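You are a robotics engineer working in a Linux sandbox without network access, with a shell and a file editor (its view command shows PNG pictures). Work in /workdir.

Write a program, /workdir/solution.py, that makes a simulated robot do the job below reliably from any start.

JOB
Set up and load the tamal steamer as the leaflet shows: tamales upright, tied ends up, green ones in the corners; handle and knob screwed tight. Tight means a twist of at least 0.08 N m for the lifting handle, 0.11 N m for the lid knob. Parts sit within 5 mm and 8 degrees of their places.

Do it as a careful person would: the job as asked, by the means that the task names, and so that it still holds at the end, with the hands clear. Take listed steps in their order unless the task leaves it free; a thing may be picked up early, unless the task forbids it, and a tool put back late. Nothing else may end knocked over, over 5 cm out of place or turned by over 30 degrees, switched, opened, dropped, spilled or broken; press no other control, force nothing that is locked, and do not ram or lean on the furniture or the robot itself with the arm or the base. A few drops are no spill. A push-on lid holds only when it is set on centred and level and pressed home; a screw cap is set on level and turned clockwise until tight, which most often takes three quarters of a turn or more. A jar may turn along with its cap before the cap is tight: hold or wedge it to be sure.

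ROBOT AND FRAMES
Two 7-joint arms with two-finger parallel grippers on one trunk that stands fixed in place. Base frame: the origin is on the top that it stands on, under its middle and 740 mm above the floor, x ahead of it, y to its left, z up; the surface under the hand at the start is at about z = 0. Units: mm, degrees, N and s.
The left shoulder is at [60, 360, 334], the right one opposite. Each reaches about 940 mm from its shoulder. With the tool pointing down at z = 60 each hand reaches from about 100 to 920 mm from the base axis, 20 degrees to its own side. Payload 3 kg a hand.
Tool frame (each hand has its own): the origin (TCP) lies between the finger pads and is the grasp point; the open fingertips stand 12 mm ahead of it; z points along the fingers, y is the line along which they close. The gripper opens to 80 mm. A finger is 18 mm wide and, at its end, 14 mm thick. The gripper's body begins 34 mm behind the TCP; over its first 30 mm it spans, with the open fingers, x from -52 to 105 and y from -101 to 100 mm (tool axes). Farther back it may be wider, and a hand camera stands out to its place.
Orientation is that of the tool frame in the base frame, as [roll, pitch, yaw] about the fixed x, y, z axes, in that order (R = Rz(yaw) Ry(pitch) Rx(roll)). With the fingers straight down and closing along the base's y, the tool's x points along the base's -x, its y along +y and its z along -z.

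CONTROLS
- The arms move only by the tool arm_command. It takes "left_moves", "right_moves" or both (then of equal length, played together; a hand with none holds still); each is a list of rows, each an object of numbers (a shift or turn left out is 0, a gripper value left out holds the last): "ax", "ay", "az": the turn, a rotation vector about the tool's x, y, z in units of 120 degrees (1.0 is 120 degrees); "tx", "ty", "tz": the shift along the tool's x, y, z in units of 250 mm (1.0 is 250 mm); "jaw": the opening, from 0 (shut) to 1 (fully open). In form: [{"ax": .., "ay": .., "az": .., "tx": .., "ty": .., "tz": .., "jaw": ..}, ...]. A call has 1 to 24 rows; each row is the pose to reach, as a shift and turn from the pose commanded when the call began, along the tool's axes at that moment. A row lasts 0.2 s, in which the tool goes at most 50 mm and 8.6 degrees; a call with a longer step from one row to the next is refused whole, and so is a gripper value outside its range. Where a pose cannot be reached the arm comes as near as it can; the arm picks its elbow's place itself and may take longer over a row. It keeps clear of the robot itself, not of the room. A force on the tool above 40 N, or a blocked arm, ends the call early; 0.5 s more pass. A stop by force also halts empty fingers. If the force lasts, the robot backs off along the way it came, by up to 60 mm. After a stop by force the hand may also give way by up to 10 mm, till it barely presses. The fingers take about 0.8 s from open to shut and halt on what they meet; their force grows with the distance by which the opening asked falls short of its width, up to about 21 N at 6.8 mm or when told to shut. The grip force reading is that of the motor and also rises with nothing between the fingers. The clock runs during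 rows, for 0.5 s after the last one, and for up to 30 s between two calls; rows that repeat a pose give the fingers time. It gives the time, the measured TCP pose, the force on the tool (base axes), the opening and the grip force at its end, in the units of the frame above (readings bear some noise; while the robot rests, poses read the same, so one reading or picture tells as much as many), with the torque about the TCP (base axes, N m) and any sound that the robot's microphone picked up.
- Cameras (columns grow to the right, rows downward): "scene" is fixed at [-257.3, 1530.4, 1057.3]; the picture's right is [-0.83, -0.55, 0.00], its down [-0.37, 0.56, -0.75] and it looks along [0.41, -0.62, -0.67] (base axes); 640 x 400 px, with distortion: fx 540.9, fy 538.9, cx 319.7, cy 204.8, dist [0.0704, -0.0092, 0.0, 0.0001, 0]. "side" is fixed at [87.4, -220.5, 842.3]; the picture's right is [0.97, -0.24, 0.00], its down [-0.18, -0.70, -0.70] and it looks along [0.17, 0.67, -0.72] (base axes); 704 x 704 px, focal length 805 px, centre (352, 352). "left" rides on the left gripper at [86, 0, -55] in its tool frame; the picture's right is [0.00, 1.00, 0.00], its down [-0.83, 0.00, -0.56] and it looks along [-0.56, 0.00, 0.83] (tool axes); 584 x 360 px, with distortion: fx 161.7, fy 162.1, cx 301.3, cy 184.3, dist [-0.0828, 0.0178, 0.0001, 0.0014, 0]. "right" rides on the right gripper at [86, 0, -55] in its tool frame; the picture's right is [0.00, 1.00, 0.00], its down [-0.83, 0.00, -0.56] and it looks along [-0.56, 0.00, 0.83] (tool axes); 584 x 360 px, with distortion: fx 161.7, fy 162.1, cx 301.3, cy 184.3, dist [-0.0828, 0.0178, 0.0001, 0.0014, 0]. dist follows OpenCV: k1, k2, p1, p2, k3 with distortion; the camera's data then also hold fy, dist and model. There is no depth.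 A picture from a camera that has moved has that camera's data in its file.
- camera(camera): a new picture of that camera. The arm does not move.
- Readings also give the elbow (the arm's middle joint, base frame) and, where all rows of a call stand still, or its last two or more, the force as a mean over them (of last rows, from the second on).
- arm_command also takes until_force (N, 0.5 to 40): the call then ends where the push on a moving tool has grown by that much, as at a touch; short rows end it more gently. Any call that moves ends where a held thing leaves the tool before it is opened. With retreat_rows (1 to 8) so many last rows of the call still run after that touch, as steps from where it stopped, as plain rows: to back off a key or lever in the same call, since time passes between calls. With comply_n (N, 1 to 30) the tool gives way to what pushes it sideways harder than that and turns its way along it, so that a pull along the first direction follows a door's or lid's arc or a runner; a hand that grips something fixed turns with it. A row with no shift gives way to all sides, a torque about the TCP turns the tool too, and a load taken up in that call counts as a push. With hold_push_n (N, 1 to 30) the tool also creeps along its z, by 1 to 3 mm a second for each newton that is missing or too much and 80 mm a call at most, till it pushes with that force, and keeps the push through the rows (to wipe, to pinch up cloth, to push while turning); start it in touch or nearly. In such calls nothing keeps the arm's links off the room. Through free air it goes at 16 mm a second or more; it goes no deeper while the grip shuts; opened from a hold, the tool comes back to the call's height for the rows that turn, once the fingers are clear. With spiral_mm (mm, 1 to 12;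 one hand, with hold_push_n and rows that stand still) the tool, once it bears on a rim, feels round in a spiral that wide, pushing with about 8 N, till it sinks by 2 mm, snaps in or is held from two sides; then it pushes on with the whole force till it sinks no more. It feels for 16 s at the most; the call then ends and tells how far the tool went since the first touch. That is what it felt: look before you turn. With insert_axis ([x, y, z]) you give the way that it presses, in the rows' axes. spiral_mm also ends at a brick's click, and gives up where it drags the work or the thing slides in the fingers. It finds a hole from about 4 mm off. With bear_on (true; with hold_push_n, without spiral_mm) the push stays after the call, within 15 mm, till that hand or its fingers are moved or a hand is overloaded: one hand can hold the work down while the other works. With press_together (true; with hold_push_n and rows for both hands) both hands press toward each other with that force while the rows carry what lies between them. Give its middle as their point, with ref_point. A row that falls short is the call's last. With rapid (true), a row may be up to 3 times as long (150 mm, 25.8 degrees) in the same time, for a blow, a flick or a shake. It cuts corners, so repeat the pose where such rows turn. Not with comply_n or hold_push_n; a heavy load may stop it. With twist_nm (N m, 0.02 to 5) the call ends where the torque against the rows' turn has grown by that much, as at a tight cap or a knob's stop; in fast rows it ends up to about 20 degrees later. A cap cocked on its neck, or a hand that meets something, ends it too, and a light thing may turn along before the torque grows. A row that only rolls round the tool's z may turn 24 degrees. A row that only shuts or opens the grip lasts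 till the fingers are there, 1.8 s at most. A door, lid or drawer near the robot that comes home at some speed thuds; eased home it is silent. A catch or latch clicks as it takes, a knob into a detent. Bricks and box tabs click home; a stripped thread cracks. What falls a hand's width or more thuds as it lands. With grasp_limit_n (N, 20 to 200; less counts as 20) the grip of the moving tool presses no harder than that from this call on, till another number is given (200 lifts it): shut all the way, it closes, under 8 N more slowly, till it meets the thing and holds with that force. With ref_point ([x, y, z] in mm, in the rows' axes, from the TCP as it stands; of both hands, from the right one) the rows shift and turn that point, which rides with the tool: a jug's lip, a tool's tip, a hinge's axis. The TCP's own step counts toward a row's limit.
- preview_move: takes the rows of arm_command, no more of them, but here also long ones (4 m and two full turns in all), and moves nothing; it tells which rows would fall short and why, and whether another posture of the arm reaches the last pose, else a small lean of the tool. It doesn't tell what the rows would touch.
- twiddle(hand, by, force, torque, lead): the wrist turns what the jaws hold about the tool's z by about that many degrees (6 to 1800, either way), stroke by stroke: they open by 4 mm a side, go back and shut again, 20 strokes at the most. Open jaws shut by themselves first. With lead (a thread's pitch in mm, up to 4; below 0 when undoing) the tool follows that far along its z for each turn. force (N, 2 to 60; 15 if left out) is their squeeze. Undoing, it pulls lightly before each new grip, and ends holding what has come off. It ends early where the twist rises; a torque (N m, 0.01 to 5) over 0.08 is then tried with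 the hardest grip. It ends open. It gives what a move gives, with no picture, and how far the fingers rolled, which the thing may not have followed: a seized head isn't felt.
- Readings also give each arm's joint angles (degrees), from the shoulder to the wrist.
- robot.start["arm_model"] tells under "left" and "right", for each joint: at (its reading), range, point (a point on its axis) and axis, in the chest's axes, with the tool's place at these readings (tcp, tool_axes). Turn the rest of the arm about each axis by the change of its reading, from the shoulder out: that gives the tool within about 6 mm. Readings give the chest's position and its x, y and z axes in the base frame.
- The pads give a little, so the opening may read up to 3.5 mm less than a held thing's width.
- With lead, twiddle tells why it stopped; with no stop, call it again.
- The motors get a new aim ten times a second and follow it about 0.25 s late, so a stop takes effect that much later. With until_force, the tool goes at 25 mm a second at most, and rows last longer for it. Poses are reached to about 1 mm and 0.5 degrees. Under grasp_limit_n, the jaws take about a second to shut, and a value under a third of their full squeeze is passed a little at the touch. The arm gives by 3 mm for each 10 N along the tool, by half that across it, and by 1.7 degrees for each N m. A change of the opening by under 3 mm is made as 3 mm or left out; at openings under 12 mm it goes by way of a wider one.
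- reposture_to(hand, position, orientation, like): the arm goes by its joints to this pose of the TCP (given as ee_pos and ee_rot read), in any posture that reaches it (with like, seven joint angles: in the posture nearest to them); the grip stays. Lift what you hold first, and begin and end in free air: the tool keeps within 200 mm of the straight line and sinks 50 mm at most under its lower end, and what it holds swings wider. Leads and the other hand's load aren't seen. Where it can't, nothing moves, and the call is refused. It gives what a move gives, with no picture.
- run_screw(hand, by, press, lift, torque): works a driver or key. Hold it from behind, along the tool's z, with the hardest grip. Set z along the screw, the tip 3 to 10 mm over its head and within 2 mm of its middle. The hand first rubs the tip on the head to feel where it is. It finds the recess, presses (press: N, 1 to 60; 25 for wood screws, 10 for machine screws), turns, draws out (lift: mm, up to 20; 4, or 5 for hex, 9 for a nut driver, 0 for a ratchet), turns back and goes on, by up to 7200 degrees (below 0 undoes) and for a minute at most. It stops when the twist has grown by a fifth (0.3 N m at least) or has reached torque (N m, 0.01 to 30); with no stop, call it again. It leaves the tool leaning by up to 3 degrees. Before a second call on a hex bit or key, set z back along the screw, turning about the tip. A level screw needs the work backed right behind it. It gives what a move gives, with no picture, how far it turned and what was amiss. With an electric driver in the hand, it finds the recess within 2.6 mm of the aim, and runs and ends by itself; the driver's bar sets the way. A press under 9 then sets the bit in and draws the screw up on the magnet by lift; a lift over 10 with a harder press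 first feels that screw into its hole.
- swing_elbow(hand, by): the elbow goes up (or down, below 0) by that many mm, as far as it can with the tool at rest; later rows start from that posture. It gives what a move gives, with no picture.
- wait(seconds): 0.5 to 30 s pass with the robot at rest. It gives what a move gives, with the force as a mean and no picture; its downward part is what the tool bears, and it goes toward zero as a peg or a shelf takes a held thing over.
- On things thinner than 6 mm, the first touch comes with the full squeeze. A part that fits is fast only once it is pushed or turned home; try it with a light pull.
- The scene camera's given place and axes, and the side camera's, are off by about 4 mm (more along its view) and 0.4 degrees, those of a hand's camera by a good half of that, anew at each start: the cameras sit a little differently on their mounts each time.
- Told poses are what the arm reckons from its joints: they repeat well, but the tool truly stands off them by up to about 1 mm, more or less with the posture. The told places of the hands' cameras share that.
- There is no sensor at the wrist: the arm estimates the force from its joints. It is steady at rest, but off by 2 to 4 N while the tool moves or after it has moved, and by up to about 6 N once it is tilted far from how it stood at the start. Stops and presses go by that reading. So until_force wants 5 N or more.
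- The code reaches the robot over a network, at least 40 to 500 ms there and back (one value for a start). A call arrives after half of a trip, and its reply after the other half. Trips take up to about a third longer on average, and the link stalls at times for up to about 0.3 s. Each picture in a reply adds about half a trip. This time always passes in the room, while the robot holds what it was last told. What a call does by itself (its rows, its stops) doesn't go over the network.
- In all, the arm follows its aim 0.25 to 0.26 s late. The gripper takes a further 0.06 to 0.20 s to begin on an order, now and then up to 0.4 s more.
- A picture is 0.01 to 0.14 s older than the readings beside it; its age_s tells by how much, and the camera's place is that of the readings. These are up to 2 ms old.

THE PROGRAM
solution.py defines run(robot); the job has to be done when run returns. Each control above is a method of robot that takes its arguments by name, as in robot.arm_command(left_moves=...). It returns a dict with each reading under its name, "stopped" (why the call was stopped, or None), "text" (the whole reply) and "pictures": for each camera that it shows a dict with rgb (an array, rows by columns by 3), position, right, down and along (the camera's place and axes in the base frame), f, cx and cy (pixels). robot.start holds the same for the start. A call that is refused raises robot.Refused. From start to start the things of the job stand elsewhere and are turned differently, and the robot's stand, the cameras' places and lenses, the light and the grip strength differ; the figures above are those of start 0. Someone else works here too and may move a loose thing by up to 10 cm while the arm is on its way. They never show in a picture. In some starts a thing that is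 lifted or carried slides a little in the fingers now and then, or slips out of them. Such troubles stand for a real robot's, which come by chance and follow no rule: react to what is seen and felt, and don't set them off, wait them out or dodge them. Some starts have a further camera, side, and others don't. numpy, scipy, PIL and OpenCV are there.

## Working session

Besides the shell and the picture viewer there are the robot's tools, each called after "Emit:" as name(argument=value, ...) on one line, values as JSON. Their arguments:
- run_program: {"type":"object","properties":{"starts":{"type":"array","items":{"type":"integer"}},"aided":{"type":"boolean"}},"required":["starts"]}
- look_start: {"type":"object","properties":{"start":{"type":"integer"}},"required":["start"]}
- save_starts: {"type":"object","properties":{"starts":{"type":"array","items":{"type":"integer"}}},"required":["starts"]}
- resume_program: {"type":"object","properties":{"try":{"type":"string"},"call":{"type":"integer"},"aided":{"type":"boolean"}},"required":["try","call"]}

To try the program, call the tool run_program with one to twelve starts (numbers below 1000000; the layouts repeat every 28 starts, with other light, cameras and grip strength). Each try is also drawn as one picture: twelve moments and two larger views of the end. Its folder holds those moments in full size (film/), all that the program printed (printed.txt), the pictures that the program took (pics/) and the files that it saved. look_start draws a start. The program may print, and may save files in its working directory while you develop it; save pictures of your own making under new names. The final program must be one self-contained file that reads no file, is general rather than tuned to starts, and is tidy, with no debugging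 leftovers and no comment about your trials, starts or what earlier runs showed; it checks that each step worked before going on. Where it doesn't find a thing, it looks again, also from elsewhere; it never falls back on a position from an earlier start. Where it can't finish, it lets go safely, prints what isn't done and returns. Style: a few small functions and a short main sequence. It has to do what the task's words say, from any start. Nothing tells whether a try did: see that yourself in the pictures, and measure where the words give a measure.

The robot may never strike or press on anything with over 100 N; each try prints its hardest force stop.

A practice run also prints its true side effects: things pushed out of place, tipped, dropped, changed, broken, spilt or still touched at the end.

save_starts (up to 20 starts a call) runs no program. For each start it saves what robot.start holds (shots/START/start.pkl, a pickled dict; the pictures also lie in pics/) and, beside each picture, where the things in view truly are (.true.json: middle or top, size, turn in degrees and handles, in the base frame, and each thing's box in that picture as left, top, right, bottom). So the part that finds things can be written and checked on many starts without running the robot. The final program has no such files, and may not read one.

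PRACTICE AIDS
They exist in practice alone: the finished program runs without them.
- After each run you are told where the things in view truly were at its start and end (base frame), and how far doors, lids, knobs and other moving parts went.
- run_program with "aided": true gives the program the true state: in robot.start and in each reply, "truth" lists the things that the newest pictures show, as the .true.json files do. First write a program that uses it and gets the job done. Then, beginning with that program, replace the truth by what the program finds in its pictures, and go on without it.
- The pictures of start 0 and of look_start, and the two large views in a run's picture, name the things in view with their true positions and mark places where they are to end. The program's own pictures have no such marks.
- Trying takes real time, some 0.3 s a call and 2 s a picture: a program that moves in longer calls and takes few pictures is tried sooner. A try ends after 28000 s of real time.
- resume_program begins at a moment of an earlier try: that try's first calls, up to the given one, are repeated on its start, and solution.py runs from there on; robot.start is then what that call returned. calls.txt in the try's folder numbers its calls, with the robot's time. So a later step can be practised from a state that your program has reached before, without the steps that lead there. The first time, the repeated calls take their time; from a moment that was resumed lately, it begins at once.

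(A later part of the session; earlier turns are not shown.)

```bash
cd /workdir; cat src/see.py | sed -n 1,330p
```

```text
# Pictures

def ramp(value, zero, one):
    return np.clip((value - zero) / (one - zero), 0, 1)


def sample(image, pixels):
    pixels = np.asarray(pixels, np.float32).reshape(len(pixels), -1, 2)
    return cv2.remap(image, pixels, None, cv2.INTER_LINEAR, borderMode=cv2.BORDER_CONSTANT)


class View:
    """One picture of the hand camera, with colours relative to the table's."""

    def __init__(self, picture, tool, opening, mount, table):
        self.picture, self.tool = picture, tool
        self.matrix = np.array([[picture["f"], 0, picture["cx"]], [0, picture["fy"], picture["cy"]], [0, 0, 1.0]])
        self.remount(mount)
        self.r, self.g, self.b = cv2.split(np.float32(np.asarray(picture["rgb"]) / table))
        self.free = np.zeros_like(self.r)
        self.free[2:int(picture["cy"] + 0.72 * picture["fy"]), 2:-2] = 1
        for side in (1, -1):
            for part in FINGER:
                corners = self.project(tool[0] + ((part + [0, opening / 2, 0]) * [1, side, 1]) @ tool[1].T)
                cv2.fillConvexPoly(self.free, cv2.convexHull(np.int32(corners.round())), 0)

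    def remount(self, mount):
        told = np.array([self.picture[axis] for axis in ("right", "down", "along")], float)
        self.place = self.picture["position"] + mount[:3] @ told
        self.axes = Rotation.from_rotvec(mount[3:], degrees=True).as_matrix() @ told

    def flat(self, points):
        seen = (points - self.place) @ self.axes.T
        return np.clip(seen[..., :2] / np.maximum(seen[..., 2:], 1e-3), -4, 4)

    def project(self, points):
        x, y = np.moveaxis(self.flat(points), -1, 0)
        k1, k2, p1, p2, k3 = self.picture["dist"]
        rr = x * x + y * y
        gain = 1 + rr * (k1 + rr * (k2 + rr * k3))
        bent = [x * gain + 2 * p1 * x * y + p2 * (rr + 2 * x * x), y * gain + p1 * (rr + 2 * y * y) + 2 * p2 * x * y]
        return np.stack(bent, -1) * self.matrix.diagonal()[:2] + self.matrix[:2, 2]

    def plan(self, feature, centre, half, pitch=1.0):
        """The feature as seen from straight above on the level of centre, and the place of each cell."""
        ticks = np.arange(-int(half / pitch), int(half / pitch) + 1) * pitch
        points = np.stack(np.meshgrid(ticks, ticks, [0.0], indexing="ij"), -1)[:, :, 0] + centre[:3]
        return sample(feature, self.project(points)), points

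    def values(self, feature, points):
        return sample(feature, self.project(points))


def table_colour(view):
    colours = np.asarray(view.picture["rgb"])[view.free > 0]
    low, high = np.percentile(colours.sum(1), (55, 85))
    return np.median(colours[(colours.sum(1) >= low) & (colours.sum(1) <= high)], 0)


def ratio(low, high):
    return (low + 0.02) / (high + 0.02)


def blue(view):
    return ramp(ratio(view.r, view.b), 0.8, 0.55) * ramp(ratio(view.g, view.b), 1.0, 0.85)


def red(view):
    return ramp(ratio(view.g, view.r), 0.6, 0.45)


def green(view):
    leaf = ramp(ratio(view.r, view.g), 1.0, 0.88) * ramp(ratio(view.b, view.g), 0.9, 0.75)
    return cv2.morphologyEx(leaf, cv2.MORPH_CLOSE, np.ones((7, 7), np.uint8))


def yellowish(view):
    return ratio(view.g, view.r) - ratio(view.b, view.g)


def corn(view):
    hue, yellow = ratio(view.g, view.r), cv2.blur(yellowish(view), (3, 3))
    return ramp(yellow - np.percentile(yellow[view.free > 0], 60), 0.06, 0.11) * ramp(hue, 0.68, 0.75) * ramp(hue, 1.2, 1.1)


def wood(view):
    return ramp(ratio(view.b, view.r), 0.8, 0.65) * ramp(ratio(view.g, view.r), 0.92, 0.84) * (1 - red(view))


def brightness(view):
    return np.maximum(view.r, view.b) / np.percentile(view.g[view.free > 0], 75)


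def black(view):
    return ramp(brightness(view), 0.6, 0.4)


def glossy_black(view):
    around = cv2.morphologyEx(cv2.blur(view.g, (3, 3)), cv2.MORPH_CLOSE, np.ones((55, 55)))
    sheen = np.maximum(ramp(view.g / around, 0.85, 0.72), ramp(brightness(view), 0.95, 0.8) * ramp(ratio(view.b, view.r), 1.02, 1.1))
    return np.maximum(black(view), sheen * ramp(ratio(view.b, view.r), 0.8, 0.9)) * (1 - blue(view))


def soot(view):
    return ramp(view.g / np.percentile(view.g[view.free > 0], 75), 0.6, 0.22) * ramp(abs(view.r - view.b) / (view.g + 0.25), 0.32, 0.2)


def dark(view):
    return ramp(brightness(view), 0.8, 0.65)


def thin_dark(image, size):
    around = cv2.morphologyEx(image, cv2.MORPH_CLOSE, cv2.getStructuringElement(cv2.MORPH_ELLIPSE, (size, size)))
    return (around - image) / (around + 0.05)


def silvery(view):
    tint = cv2.blur(ratio(view.b, view.r), (3, 3))
    steel = np.maximum(ramp(tint, 1.02, 1.07), ramp(view.g, 0.85, 0.6)).clip(0.6) * ramp(tint, 0.75, 0.9) * ramp(tint, 3.0, 2.2)
    holes = cv2.morphologyEx(np.float32(thin_dark(view.g, 5) > 0.12), cv2.MORPH_CLOSE, np.ones((13, 13)))
    return steel * (1 - cv2.morphologyEx(holes, cv2.MORPH_OPEN, np.ones((13, 13))))


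def dim(view):
    return -view.r


def unblue(view):
    return view.r - 0.3 * view.b


def leafy(view):
    return 2.5 * (2 * view.g - view.r - view.b)


def outline(view, solids, pose):
    """Model points on the visible silhouette of convex solids, with their outward directions in the picture."""
    flats = [np.float32(view.flat(placed(solid, pose))) for solid in solids]
    orders = [cv2.convexHull(flat, returnPoints=False)[:, 0] for flat in flats]
    points, normals = [], []
    for k, solid in enumerate(solids):
        loop = solid[np.r_[orders[k], orders[k][0]]]
        length = np.r_[0, np.cumsum(np.linalg.norm(np.diff(view.project(placed(loop, pose)), axis=0), axis=1))]
        marks = np.arange(0, length[-1], max(1.5, length[-1] / 300))
        here, ahead = (np.stack([np.interp(marks + d, length, c) for c in loop.T], 1) for d in (0, 0.3))
        pixels = view.project(placed(here, pose))
        along = view.project(placed(ahead, pose)) - pixels
        keep = sample(view.free, pixels)[:, 0] > 0.99
        for other in set(range(len(solids))) - {k}:
            hull = flats[other][orders[other]]
            keep &= [cv2.pointPolygonTest(hull, tuple(p), True) < -0.004 for p in view.flat(placed(here, pose))]
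        points.append(here[keep])
        normals.append((along[:, ::-1] * [1, -1] / (np.linalg.norm(along, axis=1, keepdims=True) + 1e-9))[keep])
    return np.vstack(points), np.vstack(normals)


def steepest_drop(feature, pixels, normals, reach):
    offsets = np.arange(-reach, reach + 0.1, 0.25)
    rays = pixels[:, None] + offsets[:, None] * normals[:, None]
    drop = sample(feature, rays - 0.75 * normals[:, None]) - sample(feature, rays + 0.75 * normals[:, None])
    best = np.argmax(drop * np.exp(-0.5 * (offsets / reach) ** 2), 1)
    weight = np.maximum(drop, 0) ** 3 * (abs(offsets - offsets[best, None]) <= 1.25) + 1e-12
    return (weight * offsets).sum(1) / weight.sum(1), drop[np.arange(len(drop)), best]


def fit(views, edge, solids, pose, free=(0, 1), reaches=(7, 4, 2.5)):
    """Lays a model's silhouette on the places where the edge feature drops. Gives the pose and the share that agrees."""
    pose, free, features = np.array(pose, float), list(free), [edge(view) for view in views]
    for reach in reaches:
        outlines = [outline(view, solids, pose) for view in views]
        if min(len(points) for points, _ in outlines) < 20:
            return pose, 0.0

        def pixels():
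            return [view.project(placed(points, pose)) for view, (points, _) in zip(views, outlines)]

        def misses(values):
            pose[free] = values[1:]
            return ((np.vstack(pixels()) - before) * np.vstack(normals)).sum(1) + values[0] - offset

        before, normals, guess = np.vstack(pixels()), [normal for _, normal in outlines], np.r_[0, pose[free]]
        offset, drop = np.hstack([steepest_drop(*ray, reach) for ray in zip(features, pixels(), normals)])
        sure = ramp(drop, 0.02, max(0.05, np.median(drop)))
        best = least_squares(lambda v: np.r_[sure * misses(v), 2 * v[0], 0.02 * (v - guess)], guess, loss="cauchy", f_scale=reach / 6)
        agreed = np.mean((abs(misses(best.x)) < 1.2) & (drop > 0.03))
    return pose, agreed


def template(solid_list, yaw, pitch):
    """Weights that reward a band inside a model's outline, seen from above, and punish one outside it."""
    half = int(max(np.linalg.norm(solid[:, :2], axis=1).max() for solid in solid_list) / pitch) + 8
    shape = np.zeros((2 * half + 1, 2 * half + 1), np.uint8)
    for solid in solid_list:
        corners = placed(solid, [0, 0, 0, yaw])[:, 1::-1] / pitch + half
        cv2.fillConvexPoly(shape, cv2.convexHull(np.int32(corners.round())), 1)
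    inside, outside = (cv2.distanceTransform(side, cv2.DIST_L2, 3) for side in (shape, 1 - shape))
    inside, outside = (inside > 1) & (inside < 9), (outside > 1) & (outside < 6)
    return inside / inside.sum() - outside / outside.sum()


def candidates(view, thing, near, half, pitch=2.0):
    """Poses at which the thing's colour fills its outline, the best first."""
    mask, points = view.plan(thing.colour(view) * view.free, at(near, near[2] + thing.level), half + 110, pitch)
    scores = np.array([cv2.filter2D(mask, -1, template(thing.rough, yaw, pitch), borderType=cv2.BORDER_CONSTANT) for yaw in thing.yaws])
    best = scores.max(0) * (np.abs(points[..., :2] - near[:2]).max(2) <= half)
    for _ in range(8):
        cell = np.unravel_index(np.argmax(best), best.shape)
        if best[cell] < 0.4:
            return
        yield np.r_[at(points[cell], near[2]), thing.yaws[np.argmax(scores[(slice(None), *cell)])]]
        best[np.linalg.norm(points - points[cell], axis=2) < 42] = 0


def crispest(view, thing, pose):
    """The place near the pose where the outline lies on sharp edges all round, which a shadow's doesn't."""
    points, normals = outline(view, thing.solids, pose)
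    if len(points) < 20:
        return pose
    shifts = box((-27, 27), (-27, 27), (0, 0), 1.5)
    pixels, feature = view.project(placed(points, pose) + shifts[:, None]), thing.edge(view)
    drop = sample(feature, pixels - 1.5 * normals) - sample(feature, pixels + 1.5 * normals)
    return pose + np.r_[shifts[np.argmax(np.percentile(drop, 30, axis=1))], 0]


def find_all(view, thing, near, half):
    """Poses at which the thing's outline fits the picture and each of its solids shows its colour."""
    free = (0, 1, 3) if len(thing.yaws) > 1 else (0, 1)
    colour, found = thing.colour(view), []
    for guess in candidates(view, thing, near, half):
        pose, agreed = fit([view], thing.edge, thing.solids, crispest(view, thing, guess) if thing is KNOB else guess, free)
        filled = min(view.values(colour, placed((solid + solid.mean(0)) / 2, pose)).mean() for solid in thing.solids)
        if agreed > thing.agreement and filled > 0.55 and all(apart(pose, other) > 30 for other in found):
            found.append(pose)
    return found


def crispness(view, feature, solids, pose):
    """How much the feature drops across the outline; a patch of shade has no sharp one."""
    points, normals = outline(view, solids, pose)
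    inner, outer = (sample(feature, view.project(placed(points, pose)) + way * normals) for way in (-2, 2))
    return np.median(inner - outer)


def find_tamales(view, near, half, colour):
    """The middles of the tamales of that colour, with x toward the tuft."""
    lying = find_all(view, tamal(colour, False), at(near, 24), half + 40)
    upright = []
    for pose in [pose for level in (0, BOARD) for pose in find_all(view, tamal(colour, True), at(near, level), half)]:
        alone = all(apart(pose, other) > 65 for other in lying) and all(apart(pose, other) > 30 for other in upright)
        upright += [pose] * int(alone and crispness(view, yellowish(view), UPRIGHT, pose) > 0.065)
    return [np.r_[pose, 0, 0] for pose in lying] + [np.r_[pose[:3] + 49 * UP, -90, -90, 0] for pose in upright]


def stands(pose):
    return pose[4] < -60


def refine_tamal(views, pose):
    """Two views give a tamal's height and the tilt of a lying one."""
    edge, free = (yellowish, (0, 1, 2)) if stands(pose) else (leafy, (0, 1, 2, 3, 4))
    return fit(views, edge, LYING, pose, free, (7, 5, 3, 2.5))[0]


def lying_on_pot(view, pot, colour):
    found = find_all(view, tamal(colour, False), at(pot, 100), 90)
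    return [np.r_[pose, 0, 0] for pose in found if view.values(colour(view), placed(0.8 * LYING[0], pose)).mean() > 0.8]


def find_misplaced(views, pot, loaded, colour):
    """A tamal that lies on the pot, or else one that stands in it apart from the loaded ones: all views show its tuft at one place."""
    for view in views:
        for pose in lying_on_pot(view, pot, colour):
            return refine_tamal(views, pose)
    masks, points = zip(*[view.plan(colour(view), at(pot, 117), 80) for view in views])
    common = np.min(masks, 0) * np.all([apart(points[0].T, pose).T > 22 for pose in loaded], 0) * (apart(points[0].T, pot).T < 85)
    share = cv2.GaussianBlur(np.float32(common), (0, 0), 7)
    return np.r_[at(points[0].reshape(-1, 3)[np.argmax(share)], RACK_SEAT + 49), -90, -90, 0] if share.max() > 0.4 else None


def plumb_lean(view, colour):
    """The tool's lean at which a tamal that may have sagged in the fingers hangs plumb, from where its base shows."""
    angles, (pos, rot) = np.arange(-10, 80), view.tool
    rims = np.array([box((10, 10), (-8, 8), (89, 89), 4) @ (rot @ turn("y", angle)).T for angle in angles])
    covered = np.cumsum(view.values(colour(view), pos + rims).mean(1) - 0.4)
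    if covered.max() < 4 or np.argmax(covered) == len(angles) - 1:
        raise Trouble("the tamal does not hang in the fingers as it should")
    return -float(angles[np.argmax(covered)])


def find_board(view, near):
    """The pose of the largest wooden patch, if it has the board's size."""
    mask, points = view.plan(wood(view) * view.free, at(near, BOARD), 330, 2.0)
    labels = cv2.connectedComponents(cv2.morphologyEx(np.uint8(mask > 0.5), cv2.MORPH_OPEN, np.ones((3, 3))))[1]
    patch = points[labels == np.argmax(np.bincount(labels.ravel(), labels.ravel() > 0))]
    middle, sides, angle = cv2.minAreaRect(np.float32(patch[:, :2]))
    return np.r_[middle, 0, wrap(angle, 0, 90)] if 250 < min(sides) and max(sides) < 320 else None


def find_pot(view, near, half):
    """The pot's middle from its rim, and its yaw from its two grips."""
    bars = np.array([[side * x, y, 81.4] for side in (1, -1) for x, y in [(120, -14), (120, 0), (120, 14), (111, 27), (111, -27)]])
    lines = thin_dark(view.r, 11) * view.free
    for pose in [near] * (len(near) == 4) + list(candidates(view, POT, at(near, 0), half)):
        pose = fit([view], dim, POT.rough, pose)[0]
        match = [view.values(lines, placed(bars, np.r_[pose[:3], yaw])).mean() for yaw in range(-90, 90)]
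        pose, agreed = fit([view], dim, POT.solids, np.r_[pose[:3], np.argmax(match) - 90], (0, 1, 3), (4, 2.5, 2.5))
        if max(match) > 0.25 and agreed > 0.5:
            return pose
    return None


def find_lid(view, near, half):
    """The lid by its outline and its bare boss; from close by, the boss gives the middle."""
    for pose in find_all(view, LID, near, half):
        if view.values(blue(view), placed(circle(4, 58), pose)).mean() < 0.6 < view.values(blue(view), placed(circle(25, 53), pose)).mean():
            centre, agreed = fit([view], unblue, BOSS, pose, reaches=(6, 3, 2))
            return centre if agreed > 0.6 else pose
    return None


def find_leaflet(view, near, half):
    """The near corner of the leaflet's foot, from the blue disc that is printed there."""
    places = at(near, 33) + box((-half, half), (-half, half), (0, 0), 4)
    inside, outside = (view.values(blue(view), places[:, None] + circle(radius, 0, 16) @ turn("y", -59).T).mean(1) for radius in (20, 33))
    return places[np.argmax(inside - outside)] - [20, 85, 33] if max(inside - outside) > 0.7 else None


def stands_free(view, pose, radius, z):
    return view.values(black(view) + 1 - view.free, placed(circle(radius, z), pose)).mean() < 0.4
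```

```bash
cd /workdir; cat src/see.py | sed -n 330,580p; cat src/dev.py; cat endcheck.py; cat ev.sh tw.sh; ls runs/083_start154
```

```text
def find_handle(view, near, half):
    """The handle in its wooden socket, or right where it is expected."""
    for pose in find_all(view, HANDLE, at(near, 0), half):
        in_socket = view.values(wood(view), placed(circle(15, 8), pose)).mean() > 0.25 and apart(pose, SHOULDER) > 300
        if stands_free(view, pose, 26, 68) and (in_socket or half < 150 and apart(pose, near) < 15):
            return pose
    return None


def find_knob(view, near, half):
    for pose in find_all(view, KNOB, near, half):
        on_lid = view.values(blue(view), placed(circle(24, 20), pose)).mean() > 0.2
        if crispness(view, -np.log(view.r + 0.02), KNOB_SOLIDS, pose) > 0.55 and stands_free(view, pose, 34, 20) and not on_lid:
            return pose
    return None


def find_stand(view, near, half):
    """The middle of the two red dividers in their stand."""
    for pose in candidates(view, RED_PAIR, at(near, 0), half):
        pose, agreed = fit([view], RED_PAIR.edge, RED_PAIR.solids, pose, (0, 1, 3), (10, 7, 4, 2.5))
        if agreed > 0.4:
            return pose
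    return None


def find_top_edge(view, near, silver):
    """A standing divider seen from right above: a bright line with two slots, or a red line with two ends."""
    feature = view.g if silver else view.r - view.g
    stations, across = np.arange(-40, 41, 2.0) * (1 if silver else 1.6), np.arange(-12, 12.1, 0.25)
    grid = np.stack(np.meshgrid(stations, across, [0.0], indexing="ij"), -1)[:, :, 0]
    strip = view.values(feature, placed(grid, near))
    ridge = cv2.blur(strip, (9, 1)) - np.maximum(*(np.roll(cv2.blur(strip, (9, 1)), shift, 1) for shift in (14, -14)))
    offsets = across[16:-16][np.argmax(ridge[:, 16:-16], 1)]
    line = least_squares(lambda v: v[0] + v[1] * stations - offsets, [np.median(offsets), 0], loss="cauchy", f_scale=0.4)
    if np.mean(abs(line.fun) < 1) < 0.7:
        return None
    pose = np.r_[placed(np.array([0, line.x[0], 0]), near), near[3] + np.degrees(line.x[1])]
    ticks, shifts = np.arange(-100, 100.1, 0.25), np.arange(-14, 14.01, 0.1)
    profile = cv2.GaussianBlur(view.values(feature, placed(np.outer(ticks, [1, 0, 0]), pose)), (1, 9), 0)[:, 0]
    level = np.log(np.maximum(profile, 0) + 0.1)
    marks = [(19, 0.5), (23.5, -1), (28, 0.5)] if silver else [(75, 1), (77, -1)]
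    score = sum(weight * np.interp(shifts + side * x, ticks, level) for x, weight in marks for side in (1, -1))
    if score.max() < 0.25:
        return None
    weight = np.maximum(score - 0.7 * score.max(), 0) * (abs(shifts - shifts[np.argmax(score)]) < 2.5)
    return np.r_[pose[:3] + heading(pose[3]) * np.average(shifts, weights=weight), pose[3]]


def bare_side(view, pose):
    """The direction across a lying divider in which the table looks most like the table farther off."""
    def colour(points):
        return np.median(view.values(np.log(np.dstack([view.r, view.g, view.b]) + 0.1), placed(points, pose[:4])), 0)

    side = min((1, -1), key=lambda side: abs(colour(box((-60, 60), (38, 50), (0, 0), 6) * [1, side, 1]) - colour(circle(125, 0))).sum())
    return side * heading(pose[3] + 90)


def guess_rack(view, near, half):
    """The pose and apparent scale at which the rack's rings of holes cover most dark spots."""
    grey, points = view.plan(view.g, near, half + 75)
    spots = view.plan(view.free, near, half + 75)[0] * thin_dark(grey, 9)
    options = []
    for scale in np.arange(0.92, 1.07, 0.02):
        radius = np.hypot(*np.mgrid[-75:76, -75:76]) / scale
        kernel = np.cos((radius - 21.2) * 2 * np.pi / 13.7) * (radius > 14.4) * (radius < 69.2)
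        score = cv2.filter2D(spots, -1, kernel, borderType=cv2.BORDER_CONSTANT)
        options.append((score.max(), scale, np.argmax(score)))
    _, scale, cell = max(options)
    poses = [np.r_[points.reshape(-1, 3)[cell], yaw] for yaw in range(180)]
    return max(poses, key=lambda p: sample(spots, (placed(scale * HOLES, p) - points[0, 0])[:, 1::-1]).sum()), scale


def find_rack(view, near, half):
    """The rack's pose, with the numbers and the pixels of the holes that were seen."""
    pose, scale = guess_rack(view, near, half)
    values = np.r_[pose[[0, 1, 3]], scale]
    patch = box((-4, 4), (-4, 4), (0, 0), 0.5)
    patch = patch[np.linalg.norm(patch, axis=1) < 4.2]

    def holes(v):
        return placed(v[3] * HOLES, [v[0], v[1], near[2], v[2]])

    for _ in range(3):
        cells = holes(values)[:, None] + patch
        grey = view.values(view.g, cells)
        weight = np.maximum(np.percentile(grey, 45, axis=1, keepdims=True) - grey, 1e-6)
        found = (cells * weight[..., None]).sum(1) / weight.sum(1)[:, None]
        good = (grey.min(1) < 0.94 * np.percentile(grey, 75, axis=1)) & (view.values(view.free, cells).min(1) > 0.99)
        if good.sum() < 30:
            return None
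        values = least_squares(lambda v: (holes(v) - found)[good].ravel(), values, loss="cauchy", f_scale=0.4).x
    good &= np.linalg.norm(holes(values) - found, axis=1) < 1.2
    pose[[0, 1, 3]] = values[:3]
    return (pose, good, view.project(found[good])) if good.sum() >= (50 if half > 150 else 30) else None


def rack_pose(view, near, half):
    sighting = find_rack(view, near, half)
    return sighting and sighting[0]


def solve_mount(views, sightings):
    """The camera's error on its mount that makes all sightings of the rack agree."""
    pose = sightings[-1][0]

    def misses(values):
        holes = placed(HOLES, [values[6], values[7], pose[2], values[8]])
        errors = [0.3 * values[:3], 3 * values[3:6]]
        for view, (own, good, pixels) in zip(views, sightings):
            view.remount(values[:6])
            twin = holes if np.cos(np.radians(own[3] - pose[3])) > 0 else 2 * holes.mean(0) - holes
            errors.append((view.project(twin[good]) - pixels).ravel())
        return np.concatenate(errors)

    best = least_squares(misses, np.r_[np.zeros(6), pose[[0, 1, 3]]], loss="soft_l1", f_scale=0.3)
    return best.x[:6], np.median(abs(misses(best.x)))


def behind_pot(view, points, pot):
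    share = (98 - points[..., 2:]) / (view.place[2] - points[..., 2:])
    inside = [np.linalg.norm((p - pot[:3])[..., :2], axis=-1) < 93 for p in (points, points + share * (view.place - points))]
    return (share[..., 0] > 0) & (inside[0] != inside[1])


def facing(view, poses):
    """Axes for a turned part: z is its own, x lies across the line of sight, and y shows in the picture the same way as z."""
    axis, sight = turn("ZYX", poses[:, 3:])[..., 2], poses[:, :3] - view.place
    across = np.cross(axis, sight)
    across /= np.linalg.norm(across, axis=1, keepdims=True)
    return np.stack([across, np.cross(axis, across) * np.sign((axis * sight).sum(1, keepdims=True)), axis], 1)


def match(views, layers, stray, poses, margin, pot):
    """How well each pose puts the thing's edges where its colour ends, and its marks on narrow streaks."""
    probes, own = np.vstack([stray.marks, stray.edges]), turn("ZYX", poses[:, 3:]).transpose(0, 2, 1)
    total, count, edge = 0, 1, np.arange(len(probes)) >= len(stray.marks)
    for view, layer in zip(views, layers):
        axes = facing(view, poses) if stray.turned else own
        points, out = probes[:, :3] @ axes + poses[:, None, :3], probes[:, 3:] @ axes
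        deep, inner, outer = (view.values(layer, points + way * out) for way in (
            np.where(edge, -7 - margin, -5)[:, None], np.where(edge, -margin, 0)[:, None], np.where(edge, margin, 5)[:, None]))
        step, inside, across = (np.linalg.norm((one - other)[..., :3], axis=2) for one, other in [(inner, outer), (inner, deep), (deep, outer)])
        plain = 0.2 * (1 - outer[..., 3]) + 0.8 * np.tanh(4 * step) * (1 - 0.7 * np.tanh(3 * inside))
        border = inner[..., 3] * (deep[..., 3] * (1 - 0.5 * outer[..., 3]) * np.tanh(step / 1.5) if stray.turned else plain)
        streak = np.tanh(4 * (np.minimum(step, inside) - across).clip(0))
        seen = view.values(view.free, points) * ~behind_pot(view, points, pot)
        total, count = total + seen * np.where(edge, border, streak), count + seen
    streaks = (total / count)[:, ~edge].sum(1) / 2 * (margin < 4 or stray.turned)
    sunk = np.minimum(poses[:, 2] + (own[..., 2] @ stray.body[::3].T).min(1), 0)
    return (total / count)[:, edge].mean(1) * (1 + streaks) * (1 + 0.06 * stray.turned * own[:, 2, 2]) + 0.05 * sunk


def find_stray(views, stray, near, pot, possible):
    """The pose of a thing that may lie anyhow, and its match: many unlike guesses are improved by ever smaller random steps."""
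    layers = [np.dstack([np.log(np.dstack([view.r, view.g, view.b]) + 0.1), stray.colour(view)]) for view in views]
    random = np.random.default_rng()
    poses = np.r_[at(near, 50), 0, 0, 0] + random.uniform(-1, 1, (32000, 6)) * [130, 130, 50, 90, 40, 90]
    for margin, keep in zip(np.geomspace(10, 2.3 if stray.turned else 1.3, 32), np.geomspace(1200, 8, 32).astype(int)):
        scores = match(views, layers, stray, poses, margin, pot) * possible(poses)
        poses = poses[np.argsort(-scores)]
        cells = np.c_[poses[:, :5] // 20, poses[:, 5] % 180 // 45]
        best = poses[np.sort(np.unique(cells, axis=0, return_index=True)[1])[:keep]]
        sizes = np.linspace(0, margin, 1000 // keep + 3)[:, None, None] * [1, 1, 1, 1, 1, 2.5]
        poses = np.vstack([*(best + sizes * random.normal(size=(len(sizes), *best.shape))), best + [0, 0, 0, 0, 0, 180]])
    return best[0], scores.max()


# The parts, in millimetres

BOARD, RACK_TOP, RACK_SEAT, LID_SEAT = 14.0, 20.2, 24.4, 90.0
LID_TRIM = np.array([-0.4, -0.3, 0.0])
Thing = namedtuple("Thing", "solids rough level colour edge yaws agreement", defaults=[[0], 0.6])

FINGER = [box((-10, 10), (-1, 16), (-10, 13)), np.vstack([box((-11, 11), (0, 20), (-8, -4)), box((-14, 14), (10, 44), (-34, -30))])]
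HOLES = np.vstack([circle(21.2 + 13.7 * ring, 0, 10 + 6 * ring) for ring in range(4)])
POT_BODY = [lathe((90, 2), (94.2, 96.4), (91.8, 98.8), count=96)]
POT_GRIPS = [tube([side * x0, y0, 81.4], [side * x1, y1, 81.4], 3.3) for side in (1, -1)
             for x0, y0, x1, y1 in [(95, 27.5, 112, 27.5), (95, -27.5, 112, -27.5), (120, -19.5, 120, 19.5)]]
LID_SOLIDS = [lathe((86, 0), (96, 8.4), (96, 11.4)), lathe((85.3, 12), (85.3, 42.8), (10, 54))]
BOSS = [lathe((8.7, 56.2), (8.7, 58.2)), lathe((2.2, 55), (2.2, 68))]
HANDLE_HEAD = [lathe((11.7, 55.5), (11.7, 72.4), (8.7, 76))]
KNOB_SOLIDS = [lathe((10.7, 0), (10.7, 14)), lathe((16.5, 15.4), (16.5, 26), (15, 27.5))]
RED_PLATES = [box((-76, 76), (y - 1.5, y + 1.5), (25, 60)) for y in (-17, 17)]
UPRIGHT = [lathe((15.8, 0), (18.1, 5), (18.6, 42), (17.8, 57), (15.8, 67), (8.4, 79), count=24, flatten=0.85),
           lathe((8.4, 79), (13, 97.5), count=24, flatten=0.82)]
LYING = [solid[:, ::-1] + [-49, 0, 0] for solid in UPRIGHT]

HAND = np.vstack([box((-32, 32), (-101, 101), (-100, -34), 8.5), box((-52, -32), (-20, 20), (-90, -38), 8.5),
                  box((69, 116), (-21, 21), (-86, -43), 8.5), lathe(*[(50, z) for z in range(-290, -99, 19)])])
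FINGER_CORE = np.vstack([box((-9, 9), (0, 14), (-26, 9), 8), box((-11, 11), (14, 28), (-34, -26), 8)])
ROOM = [circle(102, 450) + at(SHOULDER, 0), box((WALL - 15, 1200), (-400, 1200), (0, 900))]
POT_ROOM = [tube(one, other, 2.5) for one, other in zip(circle(93, 101), np.roll(circle(93, 101), 1, 0))]
POT_ROOM += [circle(92, RACK_SEAT), circle(12, 120), box((95, 124), (-31, 31), (0, 90)), box((-124, -95), (-31, 31), (0, 90))]
LEAFLET = [box((0.6 * z + 6, 300), (-4, 450), (z, z + 5)) for z in range(0, 450, 5)]
STAND = [box((-56, 56), (-102, 34), (0, 6)), box((-56, -40), (-102, 34), (0, 22)), box((40, 56), (-102, 34), (0, 22))]
BOARD_ROOM = [box((-131, 131), (-141, 141), (0, BOARD + 4))]
SOCKET = [box((-17, 17), (-17, 17), (0, 24))]
TAMAL_ROOM = [tube([x, 0, 0], [x, 0, 0], radius) for x, radius in [(-32, 18), (-5, 18), (16, 15), (38, 12)]]

POT = Thing(POT_BODY + POT_GRIPS, POT_BODY, 97, blue, dim)
LID = Thing(LID_SOLIDS, LID_SOLIDS[1:], 43, blue, dim)
HANDLE = Thing(HANDLE_HEAD, HANDLE_HEAD, 68, dark, dim)
KNOB = Thing(KNOB_SOLIDS, KNOB_SOLIDS, 22, glossy_black, dim, agreement=0.8)
FITTED_KNOB = Thing(KNOB_SOLIDS, KNOB_SOLIDS, 22, lambda view: 1 - blue(view), lambda view: -blue(view))
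RED_PAIR = Thing(RED_PLATES, [np.vstack(RED_PLATES)], 55, red, lambda view: view.r - 1.5 * view.g, range(-90, 90, 6))


# For a thing that may lie anyhow: edges and marks are points with the way across them; grips are a point, the axis to close
# along (on a turned part, across), the width and the slack in degrees; within `topple` degrees of upright it can be let go.
Stray = namedtuple("Stray", "colour body edges marks grips enough topple turned", defaults=[0, False])


def divider(silver):
    half = 84.5 if silver else 76
    stations = np.linspace(-half + 10, half - 10, 9)
    edges = [[x, 27 * side, 0, 0, side, 0] for x in stations for side in (1, -1)]
    edges += [[half * side, y, 0, side, 0, 0] for y in (-18, -6, 6, 18) for side in (1, -1)]
    slots = [[x, y, 0, 1, 0, 0] for x in (-23.5, 23.5) for y in (6, 13, 20)]
    grips = [([x, 0, 0], 1, 54, 16) for x in stations] + [([x, y, 0], 2, 3, 40) for x in stations[::2] for y in (-17, 17)]
    return Stray(silvery if silver else red, box((-half, half), (-27, 27), (0, 0), 6), edges, slots, grips, 0.4)


def rim(radius, z, end, angles):
    """Edges of a turned part's upper (1) or lower (-1) end, at these angles to either side of its middle."""
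    ways = [(side * np.sin(angle), end * np.cos(angle)) for angle in np.radians(angles) for side in (1, -1)]
    return [[radius * x, radius * y, z, x, y, y] for x, y in ways]


STRAY_HANDLE = Stray(soot, lathe((8, -64), (8, -56), (5.5, -45), (5.5, -25), (11.7, -10), (11.7, 0), (11.7, 10), count=12),
                     rim(11.2, 8.5, 1, (18, 54)) + rim(11.7, 4, 1, [90]) + rim(11.7, -10, -1, [50]) + rim(11.7, -6, -1, [90]),
                     [[0, 0, z, 2.2, 0, 0] for z in (-58, -44, -30, -19)], [([0, 0, 0], 2, 23.3, 4), ([0, 0, -30], 2, 11, 30)], 0.88, 6, True)
STRAY_KNOB = Stray(soot, lathe((10.7, -21), (10.7, -12), (16.5, -6), (16.5, 6), count=12),
                   rim(16.2, 5.5, 1, (15, 45, 80)) + rim(16.5, -5.6, -1, (55, 85)) + rim(10.7, -21, -1, (20, 60)) + rim(10.7, -15, -1, [90]),
                   np.zeros((0, 6)), [([0, 0, 0], 2, 32.5, 10), ([0, 0, -15], 2, 21.4, 15)], 0.4, 22, True)
STRAY_LID = Stray(blue, lathe((86, 0), (96, 10), (85, 26), (85, 43), (60, 46), (35, 50), (9, 54), count=36),
                  rim(85.3, 43, 1, (10, 30, 50, 70)) + rim(96, 9, -1, (10, 30, 50, 70)),
                  [[0, 0, 57, *3 * heading(angle)] for angle in range(0, 180, 30)], [([0, 0, 71.5], 2, 5.2, 5)], 0.7, 6, True)


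def tamal(colour, upright):
    if upright:
        return Thing(UPRIGHT, UPRIGHT, 60, colour, yellowish, [20, 70], 0.4)
    return Thing(LYING, LYING, 3, colour, leafy, range(-180, 180, 10))




# ---- development hook ----
import pickle, traceback
_LOG = []
_T = open("trace.txt", "w")
_ARM = []


def note(*items):
    def f(x):
        if isinstance(x, (np.ndarray, float, np.floating)):
            return str(np.round(x, 2).tolist())
        return str(x)[:110]
    print("   #", *map(f, items), file=_T, flush=True)


_look, _send, _attempt, _run = Arm.look, Arm.send, attempt, run


def _dev_look(self):
    r = self.robot.camera(camera=self.side)
    c = r["pictures"][self.side]
    ok, jpg = cv2.imencode(".png", np.asarray(c["rgb"]))
    _LOG.append(dict(tag=traceback.extract_stack()[-2].name, step=_ARM[-1] if _ARM else "", pic={k: v for k, v in c.items() if k != "rgb"}, png=jpg, truth=r.get("truth"),
                     pos=self.read("ee_pos"), rot=self.read("ee_rot"), width=self.read("gripper_width"), mount=self.mount, table=self.table))
    print("   look", len(_LOG) - 1, file=_T, flush=True)
    self.view = View(c, self.measured(), self.read("gripper_width"), self.mount, self.table)
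    return self.view


def _dev_send(self, rows, **options):
    try:
        return _send(self, rows, **options)
    finally:
        r = self.reply
        extra = [l[:300 if "its limit" in l else 110] for l in r["text"].split("\n") if l.strip() and not l.startswith(("left", "right", "chest", "clock", "stops so far"))]
        names = "<".join([f.name for f in traceback.extract_stack()[-2:-7:-1] if f.name not in ("move", "attempt", "run", "rise")][:2])
        j = lambda v: ",".join(map(str, v))
        print(f"{r['clock']:.0f} {self.side[0]} {names} n{len(rows)}", j(self.read("ee_pos")), f"y{wrap(self.read('ee_rot')[2]+180):.0f} l{-self.read('ee_rot')[1]:.0f}", "F", j(self.read("force")), "T", self.read("torque")[2],
              "w", self.read("gripper_width"), self.read("grip_force"), "q", j([round(q) for q in self.read("joint angles")]), *extra, file=_T, flush=True)


def attempt(arm, site, name, act, check):
    _ARM.append(name)
    print("==", name, {k: getattr(v, "__name__", v) for k, v in act.keywords.items()}, file=_T, flush=True)
    return _attempt(arm, site, name, act, check)


_print = print


def print(*a, **k):
    _print(*a, **k)
    if "file" not in k:
        _print("!!", *a, file=_T, flush=True)
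        pickle.dump(_LOG, open("log.pkl", "wb"))


def run(robot):
    try:
        _run(robot)
    finally:
        pickle.dump(_LOG, open("log.pkl", "wb"))


Arm.look, Arm.send = _dev_look, _dev_send
#!/bin/bash
# ev.sh RUN : recovery events
for d in /workdir/runs/$(printf %03d $1)_start${2:-*}; do echo "--- $(basename $d)"; grep -E '^!! [TNF]|# (stray|pick|lay)|leant|passed its limit' $d/trace.txt | sed 's/\.[0-9]*\([],]\)/\1/g' | cut -c1-${W:-130}; done
#!/bin/bash
# tw.sh RUN_START 'awk condition on step counter n / line' : very compact trace
f=$(ls -d /workdir/runs/$(printf %03d ${1%_*})_start${1#*_})/trace.txt
awk -v a=$2 -v b=$3 '/^[0-9]/{t=$1} t>=a && t<=b' $f | grep -v -E "twist_felt|^   # $" | sed 's/the commanded pose.*//; s/(left hand)//; s/the force on the tool changed by as much as was asked/touch/; s/stopped in row/@/; s/ T [-0-9.]*//; s/<[a-z_]*//; s/\([0-9]\)\.[0-9]*\([],]\)/\1\2/g' | if [ -z "$Q" ]; then sed 's/ q [-0-9,]*//' | grep -v " travel "; else cat; fi | cut -c1-${W:-130}
calls.txt
film
film.png
log.pkl
pics
printed.txt
solution.py
trace.txt
```

```bash
cd /workdir; grep -h "passed its limit" runs/083_start{150,154,158}/trace.txt | cut -c1-520; echo; Q=1 W=200 ./tw.sh 83_154 1005 1180 | head -70
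```

```text
1184 l lower<feel_lid n5 310.9,559.0,169.9 y0 l0 F 1.5,0.4,1.3 T 0.17 w 6.3 0.1 q -22,-23,-19,169,-14,33,-29 stopped in row 1 (left hand): the force on the tool passed its limit at 40 N (the readings are from after the stop); the commanded pose is now the measured one
1316 l twist_felt<stroke n2 313.0,558.4,169.2 y-58 l-0 F 0.6,0.6,-0.7 T 0.11 w 32.2 34.7 q -6,-26,-39,169,-28,35,-77 stopped in row 2 (left hand): the force on the tool passed its limit at 40 N (the readings are from after the stop); the commanded pose is now the measured one
1024 l travel<take n1 130.9,577.9,59.7 y92 l25 F 0.7,1.2,-0.8 T -0.06 w 52.6 0.1 q -32,1,-42,169,15,35,4 stopped in row 1 (left hand): the force on the tool passed its limit at 40 N (the readings are from after the stop); the commanded pose is now the measured one
1082 l travel<take n1 130.0,578.0,55.4 y92 l25 F -5.3,3.1,3.1 T 0.06 w 52.6 0.0 q -32,3,-41,169,18,34,2 stopped in row 1 (left hand): the force on the tool passed its limit at 40 N (the readings are from after the stop); the commanded pose is now the measured one
1132 l lower<feel_lid n5 307.0,556.1,170.5 y-0 l-0 F -0.1,0.2,0.7 T -0.08 w 0.0 0.0 q -25,-24,-17,170,-12,33,-30 stopped in row 2 (left hand): the force on the tool passed its limit at 40 N (the readings are from after the stop); the commanded pose is now the measured one

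1007 l lower n17 308,540,170.2 y0 l-0 F 1,2,-0.1 w 0.0 32.7 q -15,-27,-27,172,-20,35,-22 @ 15 : touch; 
1008 l lower n5 308,540,170.2 y0 l-0 F 0,1,0.2 w 0.0 32.4 q -15,-27,-27,172,-20,35,-23 @ 2 : touch; 
   # felt 89.9
1009 l travel n1 307,539,210.3 y0 l-0 F 0,0,-1.2 w 0.0 32.3 q -16,-35,-25,170,-19,44,-22
1012 l travel n13 307,594,236.5 y90 l34 F 2,-0,-0.9 w 79.6 0.1 q -26,-13,-27,146,15,74,31
   look 102
   # pot None
   # lid [308, 539, 90, 0]
== the knob {}
1016 l travel n12 333,682,250.1 y0 l34 F 1,1,-1.4 w 79.6 0.1 q -19,0,-22,131,-22,77,-30
   look 103
1020 l travel n13 130,576,209.4 y92 l25 F 1,0,-0.5 w 69.6 0.1 q -48,-37,-32,167,-10,70,27
1021 l travel n4 130,577,79.8 y92 l25 F 0,0,-0.3 w 69.6 0.0 q -36,-6,-42,170,4,39,12
   look 104
   # close [129, 578, 0, 0]
1023 l jaws n1 130,577,80.1 y92 l25 F 0,0,-0.2 w 52.6 0.1 q -36,-6,-42,170,4,39,12
1024 l travel n1 130,577,59.7 y92 l25 F 0,1,-0.8 w 52.6 0.1 q -32,1,-42,169,15,35,4 @ 1 : the force on the tool passed its limit at 40 N (the readings are from after the stop); 
!! Trouble with the knob: the hand met something on its way.
1025 l jaws n1 130,578,59.5 y92 l25 F 1,0,-0.8 w 62.6 0.2 q -32,1,-42,169,15,35,4
1026 l recover n5 130,577,234.8 y92 l25 F 0,1,-0.3 w 62.6 0.0 q -47,-41,-32,165,-11,76,29
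1028 l travel n5 308,594,236.5 y90 l34 F 0,1,-0.6 w 79.6 0.0 q -26,-13,-28,146,15,74,31
   look 105
   # pot None
   # knob None
1033 l travel n12 492,540,176.2 y-0 l34 F 0,1,0.7 w 79.6 0.0 q -8,18,-11,117,-8,78,-16
   look 106
1035 l travel n3 452,624,176.3 y-0 l34 F 0,2,-0.5 w 79.6 0.1 q -13,18,-16,119,-12,74,-23
   look 107
1037 l travel n3 358,647,176.6 y-0 l34 F 0,2,-0.8 w 79.6 0.0 q -16,8,-20,134,-18,68,-26
   look 108
1039 l travel n3 283,587,175.8 y-0 l34 F 1,2,0.1 w 79.6 0.1 q -16,-8,-20,152,-23,66,-20
   look 109
1041 l travel n3 284,492,176.9 y-0 l34 F 0,3,-0.5 w 79.6 0.2 q -10,-15,-13,159,-16,69,-11
   look 110
1043 l travel n3 358,433,176.5 y-0 l34 F 0,2,-0.5 w 79.6 0.1 q -3,-5,-7,149,-7,70,-6
   look 111
1045 l travel n3 450,455,176.5 y0 l34 F -0,2,-1.3 w 79.6 0.1 q -4,9,-7,131,-5,74,-8
   look 112
   # stray [131, 576, 22, -31, 2, -3] 0.43 7
1057 l travel n5 317,575,176.0 y0 l34 F 1,1,-1.0 w 79.6 0.1 q -14,-4,-18,147,-19,68,-19
   look 113
1058 l travel n3 275,663,176.0 y0 l34 F -0,2,-0.9 w 79.6 0.1 q -20,-1,-24,144,-26,65,-28
   look 114
1060 l travel n3 182,683,176.4 y0 l34 F 1,2,-0.4 w 79.6 0.1 q -27,-8,-30,152,-37,62,-30
   look 115
1063 l travel n6 275,491,176.2 y0 l34 F 1,2,0.0 w 79.6 0.1 q -10,-16,-13,160,-17,69,-11
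   look 116
1065 l travel n3 207,576,170.2 y0 l34 F 1,1,-1.3 w 79.6 0.0 q -22,-18,-22,163,-31,66,-20
1066 l travel n1 206,576,146.7 y0 l34 F 0,0,-0.4 w 79.6 0.1 q -22,-14,-22,164,-32,60,-18
   look 117
   # stray [130, 577, 22, 69, 18, -18] 0.5 5
1074 l travel n2 207,576,210.4 y0 l34 F 0,2,-1.1 w 79.6 0.1 q -20,-26,-22,161,-30,74,-21
1078 l travel n13 130,577,210.1 y92 l25 F 1,0,-0.4 w 69.6 0.0 q -48,-37,-32,167,-11,70,27
1080 l travel n4 129,577,80.0 y92 l25 F 0,0,-1.0 w 69.6 0.0 q -36,-6,-42,170,4,39,12
   look 118
   # close [129, 577, 0, 0]
1081 l jaws n1 129,577,80.0 y92 l25 F 0,0,-0.7 w 52.6 0.2 q -36,-6,-42,170,3,39,12
1082 l travel n1 130,578,55.4 y92 l25 F -5,3,3.1 w 52.6 0.0 q -32,3,-41,169,18,34,2 @ 1 : the force on the tool passed its limit at 40 N (the readings are from after the stop); 
!! Trouble with the knob: the hand met something on its way.
1084 l jaws n1 130,578,55.7 y92 l25 F 0,1,0.2 w 62.6 0.1 q -32,3,-41,169,18,34,2
1085 l recover n5 129,578,235.1 y92 l25 F 0,1,-1.5 w 62.6 0.0 q -47,-41,-32,165,-11,76,29
1087 l travel n5 294,577,235.7 y90 l34 F 1,0,-1.3 w 79.6 0.1 q -26,-17,-28,149,13,74,32
   look 119
   # pot None
   # knob None
1090 l travel n12 494,540,176.9 y-0 l34 F -0,2,-0.4 w 79.6 0.1 q -8,18,-12,117,-7,77,-16
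   look 120
1092 l travel n3 451,625,177.1 y0 l34 F 1,2,-0.4 w 79.6 0.2 q -13,18,-16,119,-12,75,-23
   look 121
1094 l travel n3 358,647,175.6 y0 l34 F 0,1,0.2 w 79.6 0.1 q -16,8,-20,134,-18,68,-26
```

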